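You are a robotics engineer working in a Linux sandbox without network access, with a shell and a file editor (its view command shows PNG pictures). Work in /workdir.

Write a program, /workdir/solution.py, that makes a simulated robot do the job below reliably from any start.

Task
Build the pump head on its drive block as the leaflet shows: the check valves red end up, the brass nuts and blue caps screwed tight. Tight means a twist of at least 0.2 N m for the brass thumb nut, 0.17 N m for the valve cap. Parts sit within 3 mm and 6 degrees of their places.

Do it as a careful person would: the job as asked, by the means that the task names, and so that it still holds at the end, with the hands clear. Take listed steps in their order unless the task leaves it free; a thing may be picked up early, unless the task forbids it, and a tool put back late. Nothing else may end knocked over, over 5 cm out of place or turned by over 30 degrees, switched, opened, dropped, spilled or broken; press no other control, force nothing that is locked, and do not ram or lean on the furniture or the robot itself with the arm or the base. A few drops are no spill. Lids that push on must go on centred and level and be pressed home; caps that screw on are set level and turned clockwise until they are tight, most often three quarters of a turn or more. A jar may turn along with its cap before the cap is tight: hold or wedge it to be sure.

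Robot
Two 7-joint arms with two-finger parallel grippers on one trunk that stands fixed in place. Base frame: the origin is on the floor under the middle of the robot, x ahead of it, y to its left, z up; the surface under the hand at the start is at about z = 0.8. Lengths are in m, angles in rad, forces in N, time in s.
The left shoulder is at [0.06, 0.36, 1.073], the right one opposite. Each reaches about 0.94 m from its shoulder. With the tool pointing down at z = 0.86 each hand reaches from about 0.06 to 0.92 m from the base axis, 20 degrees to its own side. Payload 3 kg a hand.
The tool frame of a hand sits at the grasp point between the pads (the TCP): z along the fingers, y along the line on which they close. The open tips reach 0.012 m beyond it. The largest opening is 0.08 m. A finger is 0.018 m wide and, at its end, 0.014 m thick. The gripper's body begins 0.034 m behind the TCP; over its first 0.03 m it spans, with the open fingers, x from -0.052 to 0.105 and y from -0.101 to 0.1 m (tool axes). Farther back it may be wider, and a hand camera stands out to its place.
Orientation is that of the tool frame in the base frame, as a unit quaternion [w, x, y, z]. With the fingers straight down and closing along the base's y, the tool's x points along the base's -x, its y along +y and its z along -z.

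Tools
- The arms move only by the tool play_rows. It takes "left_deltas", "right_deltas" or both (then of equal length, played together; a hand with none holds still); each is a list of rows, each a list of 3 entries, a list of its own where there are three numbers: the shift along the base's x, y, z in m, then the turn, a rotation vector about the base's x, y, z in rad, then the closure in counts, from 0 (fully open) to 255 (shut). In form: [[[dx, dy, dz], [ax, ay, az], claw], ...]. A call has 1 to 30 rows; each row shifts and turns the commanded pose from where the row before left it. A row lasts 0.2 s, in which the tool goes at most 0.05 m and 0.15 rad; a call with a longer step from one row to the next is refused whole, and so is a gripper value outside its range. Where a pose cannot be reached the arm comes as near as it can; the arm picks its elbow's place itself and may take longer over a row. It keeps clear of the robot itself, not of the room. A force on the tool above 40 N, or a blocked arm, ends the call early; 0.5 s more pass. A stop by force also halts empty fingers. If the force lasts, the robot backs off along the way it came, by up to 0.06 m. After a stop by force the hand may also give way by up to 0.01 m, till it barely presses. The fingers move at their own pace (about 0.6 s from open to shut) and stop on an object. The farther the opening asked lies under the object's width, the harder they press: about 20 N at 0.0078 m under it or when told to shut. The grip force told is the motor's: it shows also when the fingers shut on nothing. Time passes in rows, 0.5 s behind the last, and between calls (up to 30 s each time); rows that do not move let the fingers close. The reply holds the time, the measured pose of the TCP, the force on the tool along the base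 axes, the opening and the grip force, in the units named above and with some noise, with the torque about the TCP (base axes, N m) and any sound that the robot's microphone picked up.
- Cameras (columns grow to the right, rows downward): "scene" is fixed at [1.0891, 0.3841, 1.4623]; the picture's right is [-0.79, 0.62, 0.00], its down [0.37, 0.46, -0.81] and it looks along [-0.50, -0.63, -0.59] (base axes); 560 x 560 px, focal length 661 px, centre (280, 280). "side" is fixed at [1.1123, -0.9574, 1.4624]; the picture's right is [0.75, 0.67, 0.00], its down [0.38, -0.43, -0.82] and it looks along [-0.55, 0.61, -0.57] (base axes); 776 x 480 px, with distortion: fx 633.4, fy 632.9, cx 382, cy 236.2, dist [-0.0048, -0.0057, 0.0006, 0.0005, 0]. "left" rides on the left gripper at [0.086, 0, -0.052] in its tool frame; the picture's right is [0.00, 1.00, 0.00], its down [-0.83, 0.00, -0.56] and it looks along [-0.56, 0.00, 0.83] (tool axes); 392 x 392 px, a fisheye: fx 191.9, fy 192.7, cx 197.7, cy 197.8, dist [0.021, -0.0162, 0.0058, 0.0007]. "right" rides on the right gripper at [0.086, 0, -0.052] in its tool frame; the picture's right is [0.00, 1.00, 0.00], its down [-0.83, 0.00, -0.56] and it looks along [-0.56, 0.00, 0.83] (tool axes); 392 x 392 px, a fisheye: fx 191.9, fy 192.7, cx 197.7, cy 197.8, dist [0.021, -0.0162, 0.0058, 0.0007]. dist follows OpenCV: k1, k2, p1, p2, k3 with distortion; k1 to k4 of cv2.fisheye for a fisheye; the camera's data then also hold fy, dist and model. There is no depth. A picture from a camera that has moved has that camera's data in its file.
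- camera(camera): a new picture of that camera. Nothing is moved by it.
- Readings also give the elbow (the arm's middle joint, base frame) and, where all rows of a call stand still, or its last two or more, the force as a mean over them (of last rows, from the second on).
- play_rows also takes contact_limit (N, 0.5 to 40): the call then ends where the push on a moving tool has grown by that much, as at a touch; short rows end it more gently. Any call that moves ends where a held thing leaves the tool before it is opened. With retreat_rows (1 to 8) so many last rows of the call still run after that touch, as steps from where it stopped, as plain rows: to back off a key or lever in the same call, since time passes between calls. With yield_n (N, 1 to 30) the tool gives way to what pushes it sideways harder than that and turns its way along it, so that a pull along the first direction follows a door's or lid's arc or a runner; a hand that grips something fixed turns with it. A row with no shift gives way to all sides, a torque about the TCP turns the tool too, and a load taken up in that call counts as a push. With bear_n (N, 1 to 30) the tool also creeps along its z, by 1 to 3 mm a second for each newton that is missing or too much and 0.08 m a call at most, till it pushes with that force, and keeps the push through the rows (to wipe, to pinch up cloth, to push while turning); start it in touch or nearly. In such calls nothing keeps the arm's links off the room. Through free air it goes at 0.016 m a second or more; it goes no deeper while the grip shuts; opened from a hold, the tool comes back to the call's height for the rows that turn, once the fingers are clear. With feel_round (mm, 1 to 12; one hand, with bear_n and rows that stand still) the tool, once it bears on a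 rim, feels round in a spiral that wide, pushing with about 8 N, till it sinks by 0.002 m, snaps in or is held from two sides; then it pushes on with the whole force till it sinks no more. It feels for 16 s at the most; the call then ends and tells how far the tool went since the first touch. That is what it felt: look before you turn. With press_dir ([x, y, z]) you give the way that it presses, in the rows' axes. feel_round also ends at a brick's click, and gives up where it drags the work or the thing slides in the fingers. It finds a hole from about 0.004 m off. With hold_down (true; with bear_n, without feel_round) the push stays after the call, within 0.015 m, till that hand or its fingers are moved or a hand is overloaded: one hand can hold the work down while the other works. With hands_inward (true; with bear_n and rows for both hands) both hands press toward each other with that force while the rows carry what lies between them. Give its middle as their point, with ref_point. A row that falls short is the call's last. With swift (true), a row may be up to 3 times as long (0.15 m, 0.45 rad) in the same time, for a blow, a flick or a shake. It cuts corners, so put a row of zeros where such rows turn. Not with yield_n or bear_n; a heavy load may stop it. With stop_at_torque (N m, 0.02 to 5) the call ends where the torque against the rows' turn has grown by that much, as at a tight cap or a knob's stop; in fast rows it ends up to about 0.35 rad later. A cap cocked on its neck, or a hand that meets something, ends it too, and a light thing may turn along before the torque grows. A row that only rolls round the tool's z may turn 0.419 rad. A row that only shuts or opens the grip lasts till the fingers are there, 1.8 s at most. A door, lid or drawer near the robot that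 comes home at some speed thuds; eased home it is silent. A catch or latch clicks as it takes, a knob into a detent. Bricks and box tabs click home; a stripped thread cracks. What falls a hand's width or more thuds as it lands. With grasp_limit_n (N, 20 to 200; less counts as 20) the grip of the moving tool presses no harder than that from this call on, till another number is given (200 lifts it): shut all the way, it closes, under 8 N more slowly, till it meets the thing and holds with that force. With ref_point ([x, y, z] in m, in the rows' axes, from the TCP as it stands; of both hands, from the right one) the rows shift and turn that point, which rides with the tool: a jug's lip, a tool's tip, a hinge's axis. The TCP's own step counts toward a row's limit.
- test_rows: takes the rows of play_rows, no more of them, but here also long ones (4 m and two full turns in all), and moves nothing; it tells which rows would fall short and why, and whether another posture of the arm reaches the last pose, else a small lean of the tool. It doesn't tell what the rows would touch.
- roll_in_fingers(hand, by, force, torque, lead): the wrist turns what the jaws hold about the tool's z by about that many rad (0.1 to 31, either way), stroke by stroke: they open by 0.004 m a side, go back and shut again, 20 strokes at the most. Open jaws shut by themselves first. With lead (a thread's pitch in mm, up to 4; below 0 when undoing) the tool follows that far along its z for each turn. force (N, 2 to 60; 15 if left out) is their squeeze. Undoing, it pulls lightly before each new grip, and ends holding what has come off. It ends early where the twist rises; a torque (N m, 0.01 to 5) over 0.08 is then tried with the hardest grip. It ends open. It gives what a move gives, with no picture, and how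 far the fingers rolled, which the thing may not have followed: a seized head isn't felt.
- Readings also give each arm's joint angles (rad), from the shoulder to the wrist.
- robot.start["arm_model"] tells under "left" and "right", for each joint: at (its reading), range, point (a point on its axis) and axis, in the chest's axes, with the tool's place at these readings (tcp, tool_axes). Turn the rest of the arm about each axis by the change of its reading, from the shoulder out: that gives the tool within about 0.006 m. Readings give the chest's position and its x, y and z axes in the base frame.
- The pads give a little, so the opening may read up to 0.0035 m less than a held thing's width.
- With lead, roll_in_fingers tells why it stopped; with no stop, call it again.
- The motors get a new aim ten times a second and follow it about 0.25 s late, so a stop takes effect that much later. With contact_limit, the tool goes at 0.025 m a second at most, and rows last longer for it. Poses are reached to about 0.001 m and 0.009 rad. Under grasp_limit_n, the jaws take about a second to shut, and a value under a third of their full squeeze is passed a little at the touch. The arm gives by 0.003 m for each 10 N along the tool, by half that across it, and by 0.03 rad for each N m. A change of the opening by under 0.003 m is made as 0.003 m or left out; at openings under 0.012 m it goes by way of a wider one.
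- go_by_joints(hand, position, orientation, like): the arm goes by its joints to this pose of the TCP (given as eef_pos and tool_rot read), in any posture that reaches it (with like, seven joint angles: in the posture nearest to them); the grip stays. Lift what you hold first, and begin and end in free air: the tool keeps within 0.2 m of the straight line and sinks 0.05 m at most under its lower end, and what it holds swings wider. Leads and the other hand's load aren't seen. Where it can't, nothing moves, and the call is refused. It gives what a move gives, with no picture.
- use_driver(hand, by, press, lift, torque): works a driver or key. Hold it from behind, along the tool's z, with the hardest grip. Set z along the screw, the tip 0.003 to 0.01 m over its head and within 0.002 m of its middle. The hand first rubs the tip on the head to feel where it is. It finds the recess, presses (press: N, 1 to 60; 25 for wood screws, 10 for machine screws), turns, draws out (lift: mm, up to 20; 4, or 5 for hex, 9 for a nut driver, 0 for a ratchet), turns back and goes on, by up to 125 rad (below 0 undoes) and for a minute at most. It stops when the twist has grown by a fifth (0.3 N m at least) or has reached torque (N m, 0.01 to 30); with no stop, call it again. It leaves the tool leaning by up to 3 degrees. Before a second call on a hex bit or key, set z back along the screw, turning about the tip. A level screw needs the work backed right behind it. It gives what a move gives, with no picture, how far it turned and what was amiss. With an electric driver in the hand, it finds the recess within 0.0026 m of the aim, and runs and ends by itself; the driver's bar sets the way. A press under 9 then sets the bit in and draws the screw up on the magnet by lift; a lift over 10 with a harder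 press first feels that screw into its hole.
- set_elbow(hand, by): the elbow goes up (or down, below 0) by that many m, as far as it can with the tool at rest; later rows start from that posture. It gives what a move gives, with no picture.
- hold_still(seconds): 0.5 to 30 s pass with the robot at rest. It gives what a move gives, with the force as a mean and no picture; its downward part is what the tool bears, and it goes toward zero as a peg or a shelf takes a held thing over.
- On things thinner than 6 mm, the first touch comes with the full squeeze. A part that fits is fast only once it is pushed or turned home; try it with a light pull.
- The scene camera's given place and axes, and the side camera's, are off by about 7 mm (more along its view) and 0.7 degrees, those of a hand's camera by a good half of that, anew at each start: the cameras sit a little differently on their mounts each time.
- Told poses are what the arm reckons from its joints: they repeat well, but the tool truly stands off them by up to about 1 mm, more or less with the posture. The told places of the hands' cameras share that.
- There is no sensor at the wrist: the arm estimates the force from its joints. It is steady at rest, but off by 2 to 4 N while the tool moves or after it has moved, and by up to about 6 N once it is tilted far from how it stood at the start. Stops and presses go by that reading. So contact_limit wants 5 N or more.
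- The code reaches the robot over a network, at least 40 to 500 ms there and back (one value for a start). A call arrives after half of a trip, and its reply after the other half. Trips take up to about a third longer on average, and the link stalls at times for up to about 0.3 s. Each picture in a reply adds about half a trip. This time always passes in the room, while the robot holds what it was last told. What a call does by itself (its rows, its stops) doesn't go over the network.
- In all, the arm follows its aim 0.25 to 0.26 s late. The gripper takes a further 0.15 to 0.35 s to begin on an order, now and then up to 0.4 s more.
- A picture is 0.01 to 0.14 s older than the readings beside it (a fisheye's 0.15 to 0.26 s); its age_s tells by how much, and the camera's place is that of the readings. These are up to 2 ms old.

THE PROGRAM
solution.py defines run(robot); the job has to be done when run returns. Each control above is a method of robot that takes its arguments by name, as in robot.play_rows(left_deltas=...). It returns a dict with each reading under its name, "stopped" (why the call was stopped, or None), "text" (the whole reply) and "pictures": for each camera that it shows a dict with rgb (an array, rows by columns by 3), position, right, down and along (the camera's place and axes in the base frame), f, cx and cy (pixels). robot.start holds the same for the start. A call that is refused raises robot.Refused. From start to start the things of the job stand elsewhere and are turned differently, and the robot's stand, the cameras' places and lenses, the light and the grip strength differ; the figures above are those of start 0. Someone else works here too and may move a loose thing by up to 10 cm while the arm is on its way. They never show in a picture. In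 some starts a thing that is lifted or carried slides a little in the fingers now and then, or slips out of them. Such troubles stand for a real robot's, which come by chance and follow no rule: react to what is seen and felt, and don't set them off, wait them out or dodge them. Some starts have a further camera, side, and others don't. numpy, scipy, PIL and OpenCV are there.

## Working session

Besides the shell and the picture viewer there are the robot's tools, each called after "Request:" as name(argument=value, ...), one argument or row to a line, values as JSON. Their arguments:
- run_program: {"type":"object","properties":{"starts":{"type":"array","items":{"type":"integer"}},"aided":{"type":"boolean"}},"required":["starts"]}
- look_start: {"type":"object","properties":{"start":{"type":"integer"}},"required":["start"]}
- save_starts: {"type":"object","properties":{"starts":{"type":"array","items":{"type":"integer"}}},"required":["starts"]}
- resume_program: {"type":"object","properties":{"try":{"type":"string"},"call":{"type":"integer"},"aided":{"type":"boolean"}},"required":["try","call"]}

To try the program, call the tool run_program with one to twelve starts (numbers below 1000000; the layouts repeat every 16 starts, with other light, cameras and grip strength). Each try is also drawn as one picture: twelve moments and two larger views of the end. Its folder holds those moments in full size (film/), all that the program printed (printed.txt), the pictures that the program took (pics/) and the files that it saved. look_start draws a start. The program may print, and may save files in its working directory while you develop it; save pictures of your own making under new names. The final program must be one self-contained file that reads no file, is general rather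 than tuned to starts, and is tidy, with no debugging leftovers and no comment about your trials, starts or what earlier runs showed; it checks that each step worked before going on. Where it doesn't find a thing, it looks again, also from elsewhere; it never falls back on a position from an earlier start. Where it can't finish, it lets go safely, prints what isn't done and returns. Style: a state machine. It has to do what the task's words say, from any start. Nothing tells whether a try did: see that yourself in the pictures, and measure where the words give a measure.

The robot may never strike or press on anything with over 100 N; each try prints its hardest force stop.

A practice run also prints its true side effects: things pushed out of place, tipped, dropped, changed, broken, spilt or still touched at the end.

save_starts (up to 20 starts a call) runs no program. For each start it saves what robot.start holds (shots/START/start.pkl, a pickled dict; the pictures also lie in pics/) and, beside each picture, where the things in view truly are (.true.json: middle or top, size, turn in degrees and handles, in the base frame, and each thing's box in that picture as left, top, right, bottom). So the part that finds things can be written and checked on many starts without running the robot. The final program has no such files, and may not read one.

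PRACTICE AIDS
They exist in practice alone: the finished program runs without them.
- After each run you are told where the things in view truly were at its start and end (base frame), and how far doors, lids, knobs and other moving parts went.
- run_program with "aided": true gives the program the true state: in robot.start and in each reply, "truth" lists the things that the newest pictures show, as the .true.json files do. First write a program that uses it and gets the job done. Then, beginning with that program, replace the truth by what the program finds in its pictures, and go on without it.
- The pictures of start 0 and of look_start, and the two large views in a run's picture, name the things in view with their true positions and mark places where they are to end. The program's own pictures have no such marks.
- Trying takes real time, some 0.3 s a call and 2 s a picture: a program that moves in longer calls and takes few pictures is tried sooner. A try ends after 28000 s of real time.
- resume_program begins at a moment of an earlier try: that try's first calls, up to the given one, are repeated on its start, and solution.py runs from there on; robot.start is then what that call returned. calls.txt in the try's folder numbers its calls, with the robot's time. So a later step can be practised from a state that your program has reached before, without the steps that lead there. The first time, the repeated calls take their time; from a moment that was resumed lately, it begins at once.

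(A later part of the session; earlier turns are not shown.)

Request:
run_program(
  starts=[144,145,146,147,148,149,150,151,152,153,154,155],
)

```text
start 144: the program ran to its end; ended at 1610 s after 1374 calls; force stops 1, the hardest at 40 N; side effects: none; picture: runs/042_start144/film.png
truly, at the start (base frame, m): pump drive block middle [0.619, -0.279, 0.852], turned 94.0 degrees; wash plate middle [0.785, -0.438, 0.809], turned -46.0 degrees; pump head middle [0.604, -0.436, 0.821], turned 10.0 degrees; piston middle [0.595, -0.059, 0.839], turned 89.0 degrees; piston seal middle [0.702, 0.066, 0.804], turned -74.0 degrees; check valve middle [0.745, -0.029, 0.812], turned -171.0 degrees; piston middle [0.595, -0.014, 0.839], turned 89.0 degrees; piston seal middle [0.447, -0.086, 0.804], turned -173.0 degrees; check valve middle [0.464, 0.067, 0.812], turned -112.0 degrees; link capillary middle [0.48, -0.117, 0.823], turned -107.0 degrees; brass thumb nut middle [0.68, -0.01, 0.808], turned -44.0 degrees; valve cap middle [0.731, -0.246, 0.813], turned -17.0 degrees; brass thumb nut middle [0.52, -0.225, 0.808], turned -12.0 degrees; valve cap middle [0.803, -0.079, 0.813], turned -148.0 degrees; piston holder middle [0.596, 0.016, 0.81], turned 89.0 degrees; leaflet middle [0.395, -0.581, 0.933], turned 86.0 degrees
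truly, at the end (base frame, m): pump drive block middle [0.618, -0.279, 0.852], turned 93.0 degrees; wash plate middle [0.618, -0.279, 0.859], turned 93.0 degrees; pump head middle [0.618, -0.279, 0.889], turned 93.0 degrees; piston middle [0.619, -0.303, 0.859], turned 59.0 degrees; piston seal middle [0.617, -0.254, 0.872], turned -99.0 degrees; check valve middle [0.619, -0.304, 0.908], turned 163.0 degrees; piston middle [0.617, -0.254, 0.859], turned 60.0 degrees; piston seal middle [0.619, -0.303, 0.872], turned 123.0 degrees; check valve middle [0.617, -0.254, 0.908], turned -153.0 degrees; link capillary middle [0.617, -0.279, 0.945], turned 93.0 degrees; brass thumb nut middle [0.614, -0.211, 0.904], turned -98.0 degrees; valve cap middle [0.619, -0.304, 0.917], turned -37.0 degrees; brass thumb nut middle [0.621, -0.347, 0.904], turned 10.0 degrees; valve cap middle [0.616, -0.254, 0.917], turned -164.0 degrees; leaflet middle [0.395, -0.581, 0.933], turned 86.0 degrees
647 tighten: the right wrist did not get round (stopped in row 18 (right hand): the force on the tool passed its limit at 40 N (the readings are from after the stop); the commanded pose is now the measured one)
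1148 the link capillary has turned in the fingers
1188 done: all parts are seated, and the nuts and caps took their twist

start 145: the program ran to its end; ended at 2689 s after 1593 calls; force stops 0; side effects: none; picture: runs/042_start145/film.png
truly, at the start (base frame, m): pump drive block middle [0.665, -0.298, 0.852], turned -67.0 degrees; wash plate middle [0.819, -0.367, 0.809], turned 91.0 degrees; pump head middle [0.612, -0.525, 0.821], turned 67.0 degrees; piston middle [0.535, -0.092, 0.839], turned 124.0 degrees; piston seal middle [0.899, 0.037, 0.804], turned 69.0 degrees; check valve middle [0.827, -0.142, 0.812], turned 143.0 degrees; piston middle [0.51, -0.054, 0.839], turned 124.0 degrees; piston seal middle [0.927, -0.228, 0.804], turned 151.0 degrees; check valve middle [0.547, 0.198, 0.812], turned 43.0 degrees; link capillary middle [0.673, 0.132, 0.823], turned -164.0 degrees; brass thumb nut middle [0.727, -0.111, 0.808], turned 102.0 degrees; valve cap middle [0.902, 0.141, 0.813], turned -106.0 degrees; brass thumb nut middle [0.61, -0.035, 0.808], turned 127.0 degrees; valve cap middle [0.835, -0.22, 0.813], turned 128.0 degrees; leaflet middle [0.434, -0.412, 0.933], turned 89.0 degrees; piston holder middle [0.493, -0.029, 0.81], turned 124.0 degrees
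truly, at the end (base frame, m): pump drive block middle [0.664, -0.298, 0.852], turned -68.0 degrees; wash plate middle [0.664, -0.298, 0.859], turned 112.0 degrees; pump head middle [0.664, -0.298, 0.889], turned 112.0 degrees; piston middle [0.673, -0.321, 0.859], turned 97.0 degrees; piston seal middle [0.673, -0.321, 0.872], turned 42.0 degrees; check valve middle [0.673, -0.321, 0.908], turned 136.0 degrees; piston middle [0.655, -0.275, 0.859], turned 97.0 degrees; piston seal middle [0.655, -0.275, 0.872], turned -177.0 degrees; check valve middle [0.655, -0.274, 0.908], turned 6.0 degrees; link capillary middle [0.664, -0.298, 0.945], turned 112.0 degrees; brass thumb nut middle [0.689, -0.361, 0.904], turned 59.0 degrees; valve cap middle [0.655, -0.275, 0.917], turned -136.0 degrees; brass thumb nut middle [0.638, -0.235, 0.904], turned 70.0 degrees; valve cap middle [0.673, -0.321, 0.917], turned 102.0 degrees; leaflet middle [0.434, -0.412, 0.933], turned 89.0 degrees
224 pick: the piston seal is not between the fingers
1371 done: all parts are seated, and the nuts and caps took their twist

start 146: the program ran to its end; ended at 1842 s after 1462 calls; force stops 0; side effects: none; picture: runs/042_start146/film.png
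truly, at the start (base frame, m): pump drive block middle [0.662, -0.306, 0.852], turned 89.0 degrees; wash plate middle [0.944, -0.438, 0.809], turned 89.0 degrees; pump head middle [0.614, -0.616, 0.821], turned -66.0 degrees; piston middle [0.552, -0.127, 0.839], turned 97.0 degrees; piston seal middle [0.575, -0.273, 0.804], turned 159.0 degrees; check valve middle [0.79, -0.197, 0.812], turned -168.0 degrees; piston middle [0.546, -0.083, 0.839], turned 97.0 degrees; piston seal middle [0.751, -0.029, 0.804], turned 46.0 degrees; check valve middle [0.613, 0.044, 0.812], turned 151.0 degrees; link capillary middle [0.599, 0.134, 0.823], turned 13.0 degrees; brass thumb nut middle [0.767, -0.368, 0.808], turned 124.0 degrees; valve cap middle [0.816, -0.131, 0.813], turned -144.0 degrees; brass thumb nut middle [0.582, -0.451, 0.808], turned 131.0 degrees; valve cap middle [0.78, -0.444, 0.813], turned -106.0 degrees; leaflet middle [0.421, -0.482, 0.933], turned 89.0 degrees; piston holder middle [0.542, -0.053, 0.81], turned 97.0 degrees
truly, at the end (base frame, m): pump drive block middle [0.661, -0.305, 0.852], turned 89.0 degrees; wash plate middle [0.661, -0.306, 0.859], turned 89.0 degrees; pump head middle [0.661, -0.305, 0.889], turned 89.0 degrees; piston middle [0.661, -0.33, 0.859], turned 76.0 degrees; piston seal middle [0.661, -0.33, 0.872], turned -172.0 degrees; check valve middle [0.661, -0.331, 0.908], turned 177.0 degrees; piston middle [0.661, -0.28, 0.859], turned 58.0 degrees; piston seal middle [0.662, -0.28, 0.872], turned 16.0 degrees; check valve middle [0.662, -0.281, 0.908], turned 121.0 degrees; link capillary middle [0.661, -0.306, 0.945], turned -91.0 degrees; brass thumb nut middle [0.66, -0.373, 0.904], turned 116.0 degrees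; valve cap middle [0.662, -0.28, 0.917], turned 178.0 degrees; brass thumb nut middle [0.662, -0.237, 0.904], turned 128.0 degrees; valve cap middle [0.661, -0.33, 0.917], turned -130.0 degrees; leaflet middle [0.42, -0.483, 0.933], turned 89.0 degrees
1258 done: all parts are seated, and the nuts and caps took their twist

start 147: the program ran to its end; ended at 2768 s after 1697 calls; force stops 1, the hardest at 41 N; side effects: none; picture: runs/042_start147/film.png
truly, at the start (base frame, m): pump drive block middle [0.653, -0.193, 0.852], turned 108.0 degrees; wash plate middle [0.933, -0.281, 0.809], turned 15.0 degrees; pump head middle [0.628, -0.478, 0.821], turned 53.0 degrees; piston middle [0.574, -0.013, 0.839], turned 81.0 degrees; piston seal middle [0.726, 0.185, 0.804], turned 38.0 degrees; check valve middle [0.788, -0.029, 0.812], turned 64.0 degrees; piston middle [0.581, 0.032, 0.839], turned 81.0 degrees; piston seal middle [0.886, -0.021, 0.804], turned 0.0 degrees; check valve middle [0.847, 0.064, 0.812], turned -137.0 degrees; link capillary middle [0.672, 0.141, 0.823], turned 5.0 degrees; brass thumb nut middle [0.862, -0.19, 0.808], turned -14.0 degrees; valve cap middle [0.777, -0.104, 0.813], turned -104.0 degrees; brass thumb nut middle [0.477, -0.126, 0.808], turned -159.0 degrees; valve cap middle [0.796, -0.263, 0.813], turned 73.0 degrees; leaflet middle [0.428, -0.369, 0.933], turned 90.0 degrees; piston holder middle [0.586, 0.061, 0.81], turned 81.0 degrees
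truly, at the end (base frame, m): pump drive block middle [0.651, -0.193, 0.852], turned 107.0 degrees; wash plate middle [0.651, -0.193, 0.859], turned 107.0 degrees; pump head middle [0.651, -0.193, 0.889], turned 107.0 degrees; piston middle [0.658, -0.217, 0.859], turned 62.0 degrees; piston seal middle [0.643, -0.169, 0.872], turned -153.0 degrees; check valve middle [0.658, -0.217, 0.908], turned 52.0 degrees; piston middle [0.643, -0.169, 0.859], turned 62.0 degrees; piston seal middle [0.658, -0.217, 0.872], turned -120.0 degrees; check valve middle [0.643, -0.169, 0.908], turned -149.0 degrees; link capillary middle [0.651, -0.193, 0.945], turned -73.0 degrees; brass thumb nut middle [0.631, -0.128, 0.904], turned -48.0 degrees; valve cap middle [0.658, -0.217, 0.917], turned -125.0 degrees; brass thumb nut middle [0.671, -0.258, 0.904], turned 158.0 degrees; valve cap middle [0.643, -0.169, 0.917], turned 51.0 degrees; leaflet middle [0.427, -0.371, 0.933], turned 90.0 degrees
351 pick: the piston seal is not between the fingers
874 tighten: the right wrist did not get round (stopped in row 18 (right hand): the force on the tool passed its limit at 41 N (the readings are from after the stop); the commanded pose is now the measured one)
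1455 done: all parts are seated, and the nuts and caps took their twist

start 148: the program ran to its end; ended at 1734 s after 1357 calls; force stops 0; side effects: none; picture: runs/042_start148/film.png
truly, at the start (base frame, m): pump drive block middle [0.555, -0.261, 0.852], turned -91.0 degrees; wash plate middle [0.821, -0.315, 0.809], turned -161.0 degrees; pump head middle [0.654, -0.557, 0.821], turned 23.0 degrees; piston middle [0.559, -0.075, 0.839], turned 86.0 degrees; piston seal middle [0.465, -0.174, 0.804], turned -35.0 degrees; check valve middle [0.668, -0.202, 0.812], turned 37.0 degrees; piston middle [0.562, -0.03, 0.839], turned 86.0 degrees; piston seal middle [0.744, 0.087, 0.804], turned -83.0 degrees; check valve middle [0.504, 0.053, 0.812], turned 88.0 degrees; link capillary middle [0.663, 0.11, 0.823], turned -92.0 degrees; brass thumb nut middle [0.754, -0.141, 0.808], turned 75.0 degrees; valve cap middle [0.449, -0.233, 0.813], turned 165.0 degrees; brass thumb nut middle [0.832, -0.184, 0.808], turned 8.0 degrees; valve cap middle [0.475, -0.037, 0.813], turned -94.0 degrees; leaflet middle [0.381, -0.512, 0.933], turned 90.0 degrees; piston holder middle [0.564, 0.0, 0.81], turned 86.0 degrees
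truly, at the end (base frame, m): pump drive block middle [0.552, -0.261, 0.852], turned -91.0 degrees; wash plate middle [0.552, -0.261, 0.859], turned -91.0 degrees; pump head middle [0.552, -0.26, 0.889], turned 89.0 degrees; piston middle [0.551, -0.286, 0.859], turned 78.0 degrees; piston seal middle [0.551, -0.285, 0.872], turned -98.0 degrees; check valve middle [0.552, -0.285, 0.908], turned 51.0 degrees; piston middle [0.552, -0.236, 0.859], turned 74.0 degrees; piston seal middle [0.552, -0.236, 0.872], turned -174.0 degrees; check valve middle [0.553, -0.235, 0.908], turned 57.0 degrees; link capillary middle [0.552, -0.261, 0.945], turned -91.0 degrees; brass thumb nut middle [0.55, -0.329, 0.904], turned 40.0 degrees; valve cap middle [0.553, -0.235, 0.917], turned 168.0 degrees; brass thumb nut middle [0.554, -0.193, 0.904], turned -21.0 degrees; valve cap middle [0.552, -0.285, 0.917], turned -150.0 degrees; leaflet middle [0.381, -0.512, 0.933], turned 90.0 degrees
1175 done: all parts are seated, and the nuts and caps took their twist

start 149: the program ran to its end; ended at 2460 s after 1646 calls; force stops 0; side effects: none; picture: runs/042_start149/film.png
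truly, at the start (base frame, m): pump drive block middle [0.67, -0.13, 0.852], turned 90.0 degrees; wash plate middle [0.809, -0.452, 0.809], turned 177.0 degrees; pump head middle [0.608, -0.398, 0.821], turned 108.0 degrees; piston middle [0.646, 0.03, 0.839], turned 91.0 degrees; piston seal middle [0.553, 0.08, 0.804], turned 142.0 degrees; check valve middle [0.772, -0.093, 0.812], turned 150.0 degrees; piston middle [0.645, 0.075, 0.839], turned 91.0 degrees; piston seal middle [0.768, 0.209, 0.804], turned 153.0 degrees; check valve middle [0.728, 0.122, 0.812], turned -152.0 degrees; link capillary middle [0.853, 0.061, 0.823], turned 71.0 degrees; brass thumb nut middle [0.553, -0.113, 0.808], turned -176.0 degrees; valve cap middle [0.787, -0.153, 0.813], turned -4.0 degrees; brass thumb nut middle [0.774, -0.005, 0.808], turned -145.0 degrees; valve cap middle [0.825, -0.073, 0.813], turned -9.0 degrees; piston holder middle [0.645, 0.105, 0.81], turned 91.0 degrees; leaflet middle [0.433, -0.417, 0.933], turned 94.0 degrees
truly, at the end (base frame, m): pump drive block middle [0.669, -0.13, 0.852], turned 90.0 degrees; wash plate middle [0.669, -0.13, 0.859], turned -90.0 degrees; pump head middle [0.669, -0.13, 0.889], turned 90.0 degrees; piston middle [0.669, -0.155, 0.859], turned 76.0 degrees; piston seal middle [0.669, -0.155, 0.872], turned -176.0 degrees; check valve middle [0.669, -0.155, 0.908], turned 77.0 degrees; piston middle [0.669, -0.105, 0.859], turned 74.0 degrees; piston seal middle [0.669, -0.106, 0.872], turned 123.0 degrees; check valve middle [0.669, -0.105, 0.908], turned 178.0 degrees; link capillary middle [0.669, -0.13, 0.945], turned -90.0 degrees; brass thumb nut middle [0.669, -0.198, 0.904], turned 177.0 degrees; valve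 cap middle [0.669, -0.155, 0.917], turned -7.0 degrees; brass thumb nut middle [0.67, -0.062, 0.904], turned 58.0 degrees; valve cap middle [0.669, -0.105, 0.917], turned -141.0 degrees; leaflet middle [0.433, -0.417, 0.933], turned 94.0 degrees
208 pick: the piston seal is not between the fingers
595 carry: the brass thumb nut has left the fingers
635 pick: the brass thumb nut has left the fingers
1399 done: all parts are seated, and the nuts and caps took their twist

start 150: the program ran to its end; ended at 2042 s after 1521 calls; force stops 0; side effects: none; picture: runs/042_start150/film.png
truly, at the start (base frame, m): pump drive block middle [0.724, 0.131, 0.852], turned -90.0 degrees; wash plate middle [0.763, 0.415, 0.809], turned 8.0 degrees; pump head middle [0.596, 0.345, 0.821], turned -115.0 degrees; piston middle [0.779, -0.049, 0.839], turned -90.0 degrees; piston seal middle [0.565, -0.164, 0.804], turned -60.0 degrees; check valve middle [0.58, 0.094, 0.812], turned 138.0 degrees; piston middle [0.779, -0.094, 0.839], turned -90.0 degrees; piston seal middle [0.859, -0.193, 0.804], turned -153.0 degrees; check valve middle [0.633, -0.269, 0.812], turned -57.0 degrees; link capillary middle [0.531, -0.091, 0.823], turned 158.0 degrees; brass thumb nut middle [0.448, 0.083, 0.808], turned 107.0 degrees; valve cap middle [0.816, 0.046, 0.813], turned 86.0 degrees; brass thumb nut middle [0.513, 0.136, 0.808], turned 174.0 degrees; valve cap middle [0.531, 0.046, 0.813], turned 118.0 degrees; check valve holder middle [0.7, -0.06, 0.807], turned -90.0 degrees; piston holder middle [0.779, -0.124, 0.81], turned -90.0 degrees
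truly, at the end (base frame, m): pump drive block middle [0.723, 0.132, 0.852], turned -91.0 degrees; wash plate middle [0.722, 0.131, 0.859], turned -91.0 degrees; pump head middle [0.723, 0.132, 0.889], turned -91.0 degrees; piston middle [0.723, 0.107, 0.859], turned -77.0 degrees; piston seal middle [0.723, 0.107, 0.872], turned -31.0 degrees; check valve middle [0.723, 0.107, 0.908], turned 153.0 degrees; piston middle [0.723, 0.157, 0.859], turned -61.0 degrees; piston seal middle [0.723, 0.157, 0.872], turned -109.0 degrees; check valve middle [0.723, 0.157, 0.908], turned -28.0 degrees; link capillary middle [0.723, 0.132, 0.945], turned -91.0 degrees; brass thumb nut middle [0.724, 0.2, 0.904], turned 88.0 degrees; valve cap middle [0.724, 0.157, 0.917], turned 75.0 degrees; brass thumb nut middle [0.722, 0.064, 0.904], turned 156.0 degrees; valve cap middle [0.723, 0.107, 0.917], turned 106.0 degrees
1318 done: all parts are seated, and the nuts and caps took their twist

start 151: the program ran to its end; ended at 2392 s after 1725 calls; force stops 0; side effects: none; picture: runs/042_start151/film.png
truly, at the start (base frame, m): pump drive block middle [0.727, -0.25, 0.852], turned -166.0 degrees; wash plate middle [0.639, -0.625, 0.809], turned -154.0 degrees; pump head middle [0.676, -0.466, 0.821], turned 58.0 degrees; piston middle [0.543, -0.051, 0.839], turned 93.0 degrees; piston seal middle [0.609, 0.004, 0.804], turned 15.0 degrees; check valve middle [0.595, -0.101, 0.812], turned 44.0 degrees; piston middle [0.541, -0.006, 0.839], turned 93.0 degrees; piston seal middle [0.58, -0.154, 0.804], turned -80.0 degrees; check valve middle [0.906, -0.088, 0.812], turned 130.0 degrees; link capillary middle [0.751, -0.024, 0.823], turned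 4.0 degrees; brass thumb nut middle [0.573, -0.194, 0.808], turned -108.0 degrees; valve cap middle [0.401, 0.033, 0.813], turned 47.0 degrees; brass thumb nut middle [0.748, -0.068, 0.808], turned 147.0 degrees; valve cap middle [0.632, 0.057, 0.813], turned -30.0 degrees; leaflet middle [0.44, -0.523, 0.933], turned 90.0 degrees; piston holder middle [0.539, 0.024, 0.81], turned 93.0 degrees
truly, at the end (base frame, m): pump drive block middle [0.719, -0.252, 0.852], turned -167.0 degrees; wash plate middle [0.72, -0.252, 0.859], turned -167.0 degrees; pump head middle [0.72, -0.252, 0.889], turned 13.0 degrees; piston middle [0.695, -0.257, 0.859], turned 71.0 degrees; piston seal middle [0.743, -0.246, 0.872], turned -1.0 degrees; check valve middle [0.695, -0.257, 0.908], turned 48.0 degrees; piston middle [0.743, -0.247, 0.859], turned 69.0 degrees; piston seal middle [0.695, -0.257, 0.872], turned -70.0 degrees; check valve middle [0.744, -0.246, 0.908], turned 148.0 degrees; link capillary middle [0.751, -0.024, 0.823], turned 4.0 degrees; brass thumb nut middle [0.785, -0.237, 0.904], turned -166.0 degrees; valve cap middle [0.695, -0.257, 0.947], turned 177.0 degrees; brass thumb nut middle [0.653, -0.267, 0.904], turned 99.0 degrees; valve cap middle [0.695, -0.258, 0.921], turned -52.0 degrees; leaflet middle [0.436, -0.523, 0.933], turned 89.0 degrees
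319 the brass thumb nut is not where it was
833 the check valve has slid in the fingers
909 insert: the valve cap does not go in
909 set_down: the valve cap has left the fingers
947 insert: something is in the way over the block
978 insert: something is in the way over the block
1019 insert: something is in the way over the block
1061 insert: something is in the way over the block
1104 insert: something is in the way over the block
1144 insert: something is in the way over the block
1184 insert: something is in the way over the block
1224 insert: something is in the way over the block
1264 insert: something is in the way over the block
1304 insert: something is in the way over the block
1345 insert: something is in the way over the block
1386 insert: something is in the way over the block
1418 not done: a valve cap is not fitted; a valve cap is not fitted; a link capillary is not fitted

start 152: the program ran to its end; ended at 2006 s after 1460 calls; force stops 0; side effects: none; picture: runs/042_start152/film.png
truly, at the start (base frame, m): pump drive block middle [0.586, -0.167, 0.852], turned 53.0 degrees; wash plate middle [0.643, -0.487, 0.809], turned -42.0 degrees; pump head middle [0.816, -0.226, 0.821], turned 123.0 degrees; piston middle [0.588, 0.044, 0.839], turned 93.0 degrees; piston seal middle [0.592, -0.022, 0.804], turned 15.0 degrees; check valve middle [0.69, 0.146, 0.812], turned -27.0 degrees; piston middle [0.586, 0.089, 0.839], turned 93.0 degrees; piston seal middle [0.801, -0.102, 0.804], turned 163.0 degrees; check valve middle [0.459, 0.141, 0.812], turned 156.0 degrees; link capillary middle [0.67, 0.226, 0.823], turned -52.0 degrees; brass thumb nut middle [0.76, -0.039, 0.808], turned -146.0 degrees; valve cap middle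 [0.718, -0.103, 0.813], turned -85.0 degrees; brass thumb nut middle [0.84, -0.024, 0.808], turned -119.0 degrees; valve cap middle [0.782, 0.074, 0.813], turned 51.0 degrees; piston holder middle [0.584, 0.119, 0.81], turned 93.0 degrees; leaflet middle [0.365, -0.398, 0.933], turned 89.0 degrees
truly, at the end (base frame, m): pump drive block middle [0.586, -0.168, 0.852], turned 53.0 degrees; wash plate middle [0.585, -0.168, 0.859], turned 53.0 degrees; pump head middle [0.586, -0.168, 0.889], turned 53.0 degrees; piston middle [0.571, -0.188, 0.859], turned 83.0 degrees; piston seal middle [0.571, -0.188, 0.872], turned -7.0 degrees; check valve middle [0.601, -0.148, 0.908], turned -60.0 degrees; piston middle [0.601, -0.148, 0.859], turned 66.0 degrees; piston seal middle [0.601, -0.148, 0.872], turned 95.0 degrees; check valve middle [0.571, -0.187, 0.908], turned 135.0 degrees; link capillary middle [0.586, -0.168, 0.945], turned 53.0 degrees; brass thumb nut middle [0.545, -0.222, 0.904], turned 167.0 degrees; valve cap middle [0.571, -0.187, 0.917], turned -100.0 degrees; brass thumb nut middle [0.627, -0.114, 0.904], turned -160.0 degrees; valve cap middle [0.601, -0.148, 0.917], turned 19.0 degrees; leaflet middle [0.365, -0.398, 0.933], turned 89.0 degrees
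212 pick: the piston seal is not between the fingers
1248 done: all parts are seated, and the nuts and caps took their twist

start 153: the program ran to its end; ended at 2312 s after 1585 calls; force stops 0; side effects: none; picture: runs/042_start153/film.png
truly, at the start (base frame, m): pump drive block middle [0.713, -0.225, 0.852], turned -116.0 degrees; wash plate middle [0.592, -0.464, 0.809], turned -97.0 degrees; pump head middle [0.66, -0.54, 0.821], turned 84.0 degrees; piston middle [0.606, -0.048, 0.839], turned 95.0 degrees; piston seal middle [0.538, -0.057, 0.804], turned 29.0 degrees; check valve middle [0.662, -0.401, 0.812], turned -114.0 degrees; piston middle [0.602, -0.003, 0.839], turned 95.0 degrees; piston seal middle [0.849, 0.141, 0.804], turned -74.0 degrees; check valve middle [0.874, 0.016, 0.812], turned -29.0 degrees; link capillary middle [0.694, 0.069, 0.823], turned -15.0 degrees; brass thumb nut middle [0.919, -0.185, 0.808], turned 53.0 degrees; valve cap middle [0.563, -0.101, 0.813], turned -13.0 degrees; brass thumb nut middle [0.562, -0.213, 0.808], turned -74.0 degrees; valve cap middle [0.519, -0.008, 0.813], turned -78.0 degrees; leaflet middle [0.428, -0.428, 0.933], turned 90.0 degrees; piston holder middle [0.6, 0.026, 0.81], turned 95.0 degrees
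truly, at the end (base frame, m): pump drive block middle [0.71, -0.226, 0.852], turned -118.0 degrees; wash plate middle [0.71, -0.226, 0.859], turned -118.0 degrees; pump head middle [0.71, -0.225, 0.889], turned 62.0 degrees; piston middle [0.698, -0.248, 0.859], turned 73.0 degrees; piston seal middle [0.698, -0.248, 0.872], turned 15.0 degrees; check valve middle [0.699, -0.248, 0.908], turned -96.0 degrees; piston middle [0.721, -0.204, 0.859], turned 73.0 degrees; piston seal middle [0.721, -0.204, 0.872], turned -102.0 degrees; check valve middle [0.722, -0.204, 0.908], turned -71.0 degrees; link capillary middle [0.71, -0.226, 0.945], turned -118.0 degrees; brass thumb nut middle [0.741, -0.166, 0.904], turned 145.0 degrees; valve cap middle [0.699, -0.248, 0.917], turned -52.0 degrees; brass thumb nut middle [0.678, -0.286, 0.904], turned -15.0 degrees; valve cap middle [0.722, -0.203, 0.917], turned -115.0 degrees; leaflet middle [0.426, -0.427, 0.933], turned 90.0 degrees
412 insert: the brass thumb nut does not go in
441 the brass thumb nut has slid in the fingers
1368 done: all parts are seated, and the nuts and caps took their twist

start 154: the program ran to its end; ended at 1981 s after 1560 calls; force stops 0; side effects: none; picture: runs/042_start154/film.png
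truly, at the start (base frame, m): pump drive block middle [0.688, -0.203, 0.852], turned 176.0 degrees; wash plate middle [0.795, -0.473, 0.809], turned -56.0 degrees; pump head middle [0.667, -0.465, 0.821], turned 71.0 degrees; piston middle [0.574, -0.071, 0.839], turned 98.0 degrees; piston seal middle [0.731, -0.008, 0.804], turned -143.0 degrees; check valve middle [0.473, -0.09, 0.812], turned 159.0 degrees; piston middle [0.568, -0.027, 0.839], turned 98.0 degrees; piston seal middle [0.529, -0.124, 0.804], turned -25.0 degrees; check valve middle [0.489, 0.029, 0.812], turned 10.0 degrees; link capillary middle [0.507, -0.17, 0.823], turned 11.0 degrees; brass thumb nut middle [0.574, -0.476, 0.808], turned 58.0 degrees; valve cap middle [0.865, -0.252, 0.813], turned 99.0 degrees; brass thumb nut middle [0.744, -0.083, 0.808], turned -174.0 degrees; valve cap middle [0.716, -0.325, 0.813], turned -119.0 degrees; leaflet middle [0.38, -0.423, 0.933], turned 93.0 degrees; piston holder middle [0.563, 0.003, 0.81], turned 98.0 degrees
truly, at the end (base frame, m): pump drive block middle [0.687, -0.204, 0.852], turned 175.0 degrees; wash plate middle [0.687, -0.204, 0.859], turned -5.0 degrees; pump head middle [0.687, -0.204, 0.889], turned -5.0 degrees; piston middle [0.712, -0.206, 0.859], turned 85.0 degrees; piston seal middle [0.662, -0.201, 0.872], turned -163.0 degrees; check valve middle [0.712, -0.206, 0.908], turned 139.0 degrees; piston middle [0.662, -0.201, 0.859], turned 71.0 degrees; piston seal middle [0.712, -0.206, 0.872], turned -60.0 degrees; check valve middle [0.662, -0.201, 0.908], turned -25.0 degrees; link capillary middle [0.687, -0.204, 0.945], turned -5.0 degrees; brass thumb nut middle [0.755, -0.21, 0.904], turned 55.0 degrees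; valve cap middle [0.662, -0.201, 0.917], turned 84.0 degrees; brass thumb nut middle [0.619, -0.197, 0.904], turned -100.0 degrees; valve cap middle [0.712, -0.206, 0.917], turned -140.0 degrees; leaflet middle [0.38, -0.423, 0.933], turned 93.0 degrees
179 carry: the wash plate has left the fingers
411 carry: the brass thumb nut has left the fingers
1331 done: all parts are seated, and the nuts and caps took their twist

start 155: the program ran to its end; ended at 2525 s after 1699 calls; force stops 0; side effects: none; picture: runs/042_start155/film.png
truly, at the start (base frame, m): pump drive block middle [0.544, -0.11, 0.852], turned 4.0 degrees; wash plate middle [0.803, -0.198, 0.809], turned 156.0 degrees; pump head middle [0.834, -0.11, 0.821], turned -179.0 degrees; piston middle [0.62, 0.033, 0.839], turned 97.0 degrees; piston seal middle [0.684, 0.203, 0.804], turned 6.0 degrees; check valve middle [0.73, -0.102, 0.812], turned -147.0 degrees; piston middle [0.615, 0.078, 0.839], turned 97.0 degrees; piston seal middle [0.793, -0.04, 0.804], turned 47.0 degrees; check valve middle [0.741, 0.033, 0.812], turned 109.0 degrees; link capillary middle [0.877, -0.037, 0.823], turned -42.0 degrees; brass thumb nut middle [0.641, -0.228, 0.808], turned 105.0 degrees; valve cap middle [0.69, -0.113, 0.813], turned -33.0 degrees; brass thumb nut middle [0.67, -0.341, 0.808], turned 17.0 degrees; valve cap middle [0.482, 0.104, 0.813], turned -8.0 degrees; piston holder middle [0.611, 0.108, 0.81], turned 97.0 degrees; leaflet middle [0.421, -0.414, 0.933], turned 89.0 degrees
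truly, at the end (base frame, m): pump drive block middle [0.544, -0.111, 0.852], turned 3.0 degrees; wash plate middle [0.544, -0.111, 0.859], turned -177.0 degrees; pump head middle [0.545, -0.112, 0.889], turned -177.0 degrees; piston middle [0.519, -0.113, 0.859], turned 78.0 degrees; piston seal middle [0.569, -0.11, 0.872], turned -35.0 degrees; check valve middle [0.52, -0.113, 0.908], turned -128.0 degrees; piston middle [0.569, -0.11, 0.859], turned 78.0 degrees; piston seal middle [0.519, -0.113, 0.872], turned -55.0 degrees; check valve middle [0.569, -0.11, 0.908], turned 24.0 degrees; link capillary middle [0.544, -0.112, 0.945], turned 3.0 degrees; brass thumb nut middle [0.476, -0.115, 0.904], turned 104.0 degrees; valve cap middle [0.52, -0.113, 0.917], turned -8.0 degrees; brass thumb nut middle [0.612, -0.107, 0.904], turned 32.0 degrees; valve cap middle [0.569, -0.11, 0.917], turned -48.0 degrees; leaflet middle [0.421, -0.414, 0.933], turned 89.0 degrees
1503 done: all parts are seated, and the nuts and caps took their twist
```

```bash
cd /workdir && cat dev/lg.py dev/calls.py dev/v1.py dev/rec.py; timeout 100 python dev/lg.py 042_start151 820 1000 | cut -c1-260
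```

```text
"""compact log: lg.py RUN [a b] [-v]"""
import sys,re
v='-v' in sys.argv; A=[a for a in sys.argv[1:] if a!='-v']
L=open(f'/workdir/runs/{A[0]}/log.txt').read().splitlines(); a,b=(int(A[1]),int(A[2])) if len(A)>1 else (0,99999)
state=''
for l in L:
    w=l.split()
    if len(w)<2 or not w[0].isdigit(): continue
    if w[1].isupper(): state=w[1]
    if not a<=int(w[0])<=b: continue
    if w[1]=='measure' and state in('SEARCH','SWEEP') and not v: continue
    if w[1] in('hold','slide','between','over','stroke','sector','offset','felt','twisted','calibrate','leaflet') and not v: continue
    if len(A)==1 and w[1]!='!!' and w[1]!='DROPPING': continue
    l=re.sub(r'(\.\d\d\d)\d+',r'\1',l); l=re.sub(r'\s+',' ',l).replace('[ ','[').replace(' ]',']').replace('0.','.')
    for n in('brass thumb ','check ','valve c','link ','piston s','pump ','wash ','drive '): l=l.replace(n,{'valve c':'c','piston s':'s'}.get(n,''))
    if w[1]=='stock': l=re.sub(r'(\[(?:\.\d+\[[^\]]*\] ){3})(?:\.\d+\[[^\]]*\] ?)*',r'\1',l)
    print(l.strip()[:170])
import sys; sys.path.insert(0,'/workdir/dev')
from data import *
np.set_printoptions(precision=3,suppress=True,linewidth=200)
C=pickle.load(open(sys.argv[1]+'/calls.pkl','rb')); a,b=int(sys.argv[2]),int(sys.argv[3]) if len(sys.argv)>3 else None
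for i,c in list(enumerate(C))[a:b]:
    r=c['reply']; s=c['side']
    if c['control']=='camera': print(i,'look',c['tag']); continue
    if s+'_force' not in r: print(i,c['control'],r['text'][:200]); continue
    rows=c['args'].get(s+'_deltas',[])
    print(i,c['control'][:4],s[0],len(rows),{k:v for k,v in c['args'].items() if 'deltas' not in k and k!='hand'} or '',f"t{r['time_s']:.0f}",stance_of(c['pose']),'miss',((c['pose'][:3,3]-c['aim'][:3,3])*1e3).round(1),'F',r[s+'_force'],'w',r[s+'_grip_width'],'q',np.round(r[s+'_joint angles'],2) if len(sys.argv)>4 else '',(r['stopped'] or '')[:90])
import sys; sys.path.insert(0,'/workdir/dev')
from data import *
ims=[]
for a in sys.argv[1:]:
    run,idx=a.split(':'); R=records('/workdir/runs/'+run)
    for i in map(int,idx.split(',')):
        im=cv2.resize(bgr(view_of(R[i])),None,fx=1.25,fy=1.25); cv2.putText(im,f'{run[4:]} {i}',(5,15),0,.5,(0,255,255),1); ims.append(im)
while len(ims)%3: ims.append(ims[0]*0)
cv2.imwrite('/workdir/v/a.png',np.vstack([np.hstack(ims[i:i+3]) for i in range(0,len(ims),3)]))


import pickle, traceback, time as _time
np.set_printoptions(precision=4, suppress=True, linewidth=160)
REC, CALLS, LOG = [], [], []
_look, _call = Arm.look, Arm.call
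def _rec_call(self, control, **arguments):
    reply = _call(self, control, **arguments)
    CALLS.append(dict(side=self.side, control=control, args=arguments, aim=self.aim.copy(), pose=self.pose,
                      held=(self.held.shape.name, self.hold.copy()) if self.held else None,
                      reply={k: v for k, v in reply.items() if k not in ('pictures',)}, tag=getattr(Arm, 'tag', '')))
    if control == 'camera':
        picture = dict(reply["pictures"][self.side])
        picture['rgb'] = cv2.imencode('.png', np.ascontiguousarray(picture['rgb']), [cv2.IMWRITE_PNG_COMPRESSION, 1])[1]
        REC.append(dict(side=self.side, picture=picture, tool=self.pose, opening=self.opening, tag=getattr(Arm, 'tag', ''),
                    truth=reply.get('truth'), mount=self.mount.error.copy(), time=self.readings['time_s'], call=len(CALLS),
                    held=(self.held.shape.name, self.hold.copy()) if self.held else None,
                    q=self.reading('joint angles'), elbow=self.reading('elbow')))
    return reply
def _rec_look(self, *a, **k):
    view = _look(self, *a, **k); view.index = len(REC) - 1
    return view
Arm.look, Arm.call = _rec_look, _rec_call
def save_rec():
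    for i in range(0, len(REC), 80): pickle.dump(REC[i:i + 80], open(f'rec{i // 80}.pkl', 'wb'))
    pickle.dump((STOCKS, PLANS), open('moments.pkl', 'wb')); pickle.dump(CALLS, open('calls.pkl', 'wb')); open('log.txt', 'w').write('\n'.join(LOG) + '\n')

SHAPES = {'pump drive block': BLOCK, 'wash plate': PLATE, 'pump head': HEAD, 'piston': PISTON, 'piston seal': SEAL, 'check valve': VALVE,
          'link capillary': LINK, 'brass thumb nut': NUT, 'valve cap': CAP, 'leaflet': LEAFLET, 'piston holder': PISTON_HOLDER, 'check valve holder': VALVE_HOLDER}
def true_things(lists):
    out = {}
    for L in lists:
        for t in L or []:
            if t['name'] in SHAPES:
                out[(t['name'], round(t['centre'][0], 2), round(t['centre'][1], 2))] = Thing(SHAPES[t['name']], upright(*t['centre'][:2], t['foot_top_z'][0], math.radians(t['yaw'])))
    return list(out.values())

def _truth_of(thing):
    T = [t for t in (CALLS[-1]['reply'].get('truth') or [] if CALLS else []) if SHAPES.get(t['name']) is thing.shape]
    if not T: return ''
    t = min(T, key=lambda t: norm(np.subtract(t['centre'], thing.middle)))
    return f"<true {((np.subtract(t['centre'], thing.middle)) * 1e3).round(1)} z{t['foot_top_z'][0]} yaw{t['yaw']:.0f} tilt{t['tilt']}>"
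def _fmt(x):
    if isinstance(x, Thing): return f"{x.shape.name}@{x.pose[:3, 3]}/{math.degrees(yaw_of(x.pose)):.1f}"
    if isinstance(x, Shape): return x.name
    if isinstance(x, View): return f"#{x.index}"
    if isinstance(x, Find): return f"{x.merit:.2f}{x.thing.middle[:2].round(3)}"
    if isinstance(x, list): return '[' + ' '.join(map(_fmt, x[:6])) + ']'
    if isinstance(x, float): return f'{x:.4f}'
    return str(x)
JOB = [None]
def log(*a): LOG.append(f"{len(CALLS):4d} " + ' '.join(map(_fmt, a)))
def note(kind, *a):
    j = JOB[0]
    if kind == 'error':
        if isinstance(a[0], TimeoutError): raise a[0]
        if not isinstance(a[0], (Trouble, j.robot.Refused)): print('BUG', traceback.format_exc()[-900:])
    elif kind == 'measure':
        thing, found, merit, views = a
        log('  measure', thing.shape, ((found.pose - thing.pose)[:3, 3] * 1e3).round(1), f'merit {merit:.2f}', views[-4:], _truth_of(found))
    elif kind == 'hold':
        kept, views = a
        log('  hold', ((kept.pose - j.arm.hold)[:3, 3] * 1e3).round(2), f'sup {support(kept, views):.2f}', f'w {j.arm.opening}', views, _truth_of(j.part))
    elif kind == 'slide':
        merit, slid, kept, views = a
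        log('    slide', f'{merit:.2f}', ((slid.middle - kept.middle) * 1e3).round(1), np.degrees(turn_between(kept.pose, slid.pose)).round(1))
    elif kind in ('between', 'over'):
        log('  ' + kind, f'sup {support(a[0], [a[1]], j.scene.things):.2f}', a[1], _truth_of(a[0]))
    elif kind == 'calibrate':
        log('  calibrate', *a, [(m.error * 1e3).round(1) for m in {v.mount for v in a[2]}], _truth_of(a[1]))
    else: log('  ' + kind, *a, _truth_of(j.part) if j.part else '')
_print = print
def print(*a, **k): log('!!', *a); _print(len(CALLS), *a, **k)
def _wrap(name):
    f = getattr(Job, name)
    def g(self):
        Arm.tag = name; JOB[0] = self
        extra = ''
        if name in ('approach', 'set_down') and self.grasp: extra = f"{self.grasp.arm.side} {self.grasp.stance.round(3)} spot {None if self.spot is None else (self.spot.pose[:3, 3].round(3), round(Thing(self.part.shape, self.spot.pose).tilt, 2), self.spot.stance.round(2))}"
        log(name.upper(), f"t{self.arms[0].readings['time_s']:.0f}", self.part or '', extra)
        return f(self)
    g.__name__ = name; setattr(Job, name, g)
for _n in STATES if 'STATES' in globals() else [n for n in 'survey calibrate sweep search examine plan approach pick set_down drag carry insert screw tighten let_go push_home inspect recover finish abandon move_leaflet return_leaflet review stand_up'.split() if hasattr(Job, n)]: _wrap(_n)
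STOCKS = []
_take = Scene.take_stock
def _rec_take(self, views, area):
    STOCKS.append(dict(call=len(CALLS), tag=Arm.tag, views=[v.index for v in views], area=area, astray=[s.name for s in self.astray],
                       things=[(t.shape.name, t.pose.copy(), t.fitted, t.held, t.doubtful) for t in self.things]))
    return _take(self, views, area)
Scene.take_stock = _rec_take
PLANS = []
_plan = Job.plan
def plan(self):
    PLANS.append(dict(call=len(CALLS), steps=len(self.steps), fitting=self.fitting.shape.name, x=self.x, builder=self.builder.side, readings={k: v for k, v in self.arms[0].readings.items() if k not in ('pictures', 'truth')},
                      things=[(t.shape.name, t.pose.copy(), t.fitted, t.held, t.doubtful) for t in self.scene.things]))
    return _plan(self)
Job.plan = plan
_run = run
def run(robot):
    try:
        _run(robot)
    finally:
        save_rec()
825 measure valve [-.7 .2 .] merit .72 [#171 #172 #173]
825 PICK t1313 valve@[.905 -.088 .8]/.0
833 !! the valve has slid in the fingers
833 SET_DOWN t1323 valve@[.904 -.088 .820]/-.1 right [.901 -.089 .825 . .58 .] spot (array([.76, -.1 , .8]), .0, array([.76, -.1 , .82, .26, .58, .]))
839 PLAN t1337 valve@[.76 -.1 .8]/15.0
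839 APPROACH t1337 valve@[.76 -.1 .8]/15.0 right [.76 -.1 .826 4.189 . .] spot None
847 measure valve [1.4 .2 -.3] merit .76 [#176 #177 #178]
847 PICK t1349 valve@[.761 -.099 .8]/15.0
855 CARRY t1358 valve@[.761 -.099 .825]/14.9
861 measure block [-. -. -.1] merit .78 [#181 #182 #183]
861 INSERT t1367 valve@[.749 -.245 .931]/13.6
868 insert .097 -.500
868 LET_GO t1375 valve@[.75 -.245 .897]/13.6
869 INSPECT t1376 valve@[.75 -.245 .898]/13.6
877 measure block [-.2 -.2 -.3] merit .80 [#185 #186 #187]
877 seated .752 [.000 -.000 .000] [#185 #186 #187]
877 PLAN t1385 cap@[.400 .033 .8]/-.0
877 APPROACH t1385 cap@[.631 .056 .8]/-.0 right [.631 .056 .824 4.451 . .] spot None
883 measure cap [.1 .6 -.] merit .76 [#188 #189 #190]
883 PICK t1394 cap@[.631 .057 .8]/-.0
892 CARRY t1404 cap@[.631 .057 .824]/.0
898 measure block [-.1 .2 -.5] merit .77 [#193 #194 #195]
898 INSERT t1414 cap@[.701 -.258 .942]/-16.6
905 insert .110 1.900
909 !! insert: the cap does not go in
909 RECOVER t1448 cap@[.702 -.257 .910]/-17.8
909 SET_DOWN t1448 cap@[.702 -.257 .910]/-17.8 right [.631 .057 .824 -1.833 -. .] spot (array([.74, -.12, .8]), .0, array([.74, -.12, .82, -2.14, -. , -.]))
909 !! set_down: the cap has left the fingers
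909 RECOVER t1450 cap@[.709 -.233 .940]/-17.8
910 SEARCH t1452 cap@[.709 -.233 .940]/-17.8
921 stock cap [.20[.689 -.218] .19[.686 -.303] .19[.686 -.303] ]
921 PLAN t1468 cap@[.400 .033 .8]/-.0
921 APPROACH t1468 cap@[.400 .033 .8]/-.0 right [.401 .033 .824 4.712 . .] spot None
928 measure cap [.2 .2 .3] merit .76 [#202 #203 #204]
928 PICK t1495 cap@[.401 .033 .8]/.0
939 CARRY t1508 cap@[.401 .033 .825]/.2
945 measure block [-.3 .3 -.4] merit .77 [#207 #208 #209]
945 INSERT t1519 cap@[.694 -.257 .941]/-31.7
947 !! insert: something is in the way over the block
947 RECOVER t1522 cap@[.694 -.257 .934]/-31.7
947 SET_DOWN t1522 cap@[.694 -.257 .934]/-31.7 right [.401 .033 .824 -1.571 -. .] spot (array([.72, -.38, .8]), .0, array([.72, -.38, .82, -2.12, -. , -.]))
952 PLAN t1534 cap@[.72 -.38 .8]/-31.7
952 APPROACH t1534 cap@[.72 -.38 .8]/-31.7 right [.72 -.38 .824 3.897 . .] spot None
960 measure cap [-.3 -.2 .1] merit .79 [#210 #211 #212]
960 PICK t1544 cap@[.719 -.380 .8]/-31.7
970 CARRY t1555 cap@[.719 -.38 .824]/-31.7
976 measure block [-.3 .1 -.5] merit .76 [#215 #216 #217]
976 INSERT t1564 cap@[.694 -.258 .941]/-16.8
978 !! insert: something is in the way over the block
978 RECOVER t1568 cap@[.693 -.258 .934]/-16.8
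978 SET_DOWN t1568 cap@[.693 -.258 .934]/-16.8 right [.72 -.38 .824 -2.386 -. .] spot (array([.72, -.38, .8]), .0, array([.72, -.38, .82, -2.13, . , .]))
983 EXAMINE t1580 cap@[.72 -.38 .8]/-16.8
995 stock cap [.73[.72 -.379] .59[.72 -.379] .39[.719 -.379] ]
995 PLAN t1606 cap@[.720 -.379 .8]/.0
995 APPROACH t1606 cap@[.720 -.379 .8]/.0 right [.72 -.379 .824 3.927 . .] spot None
```

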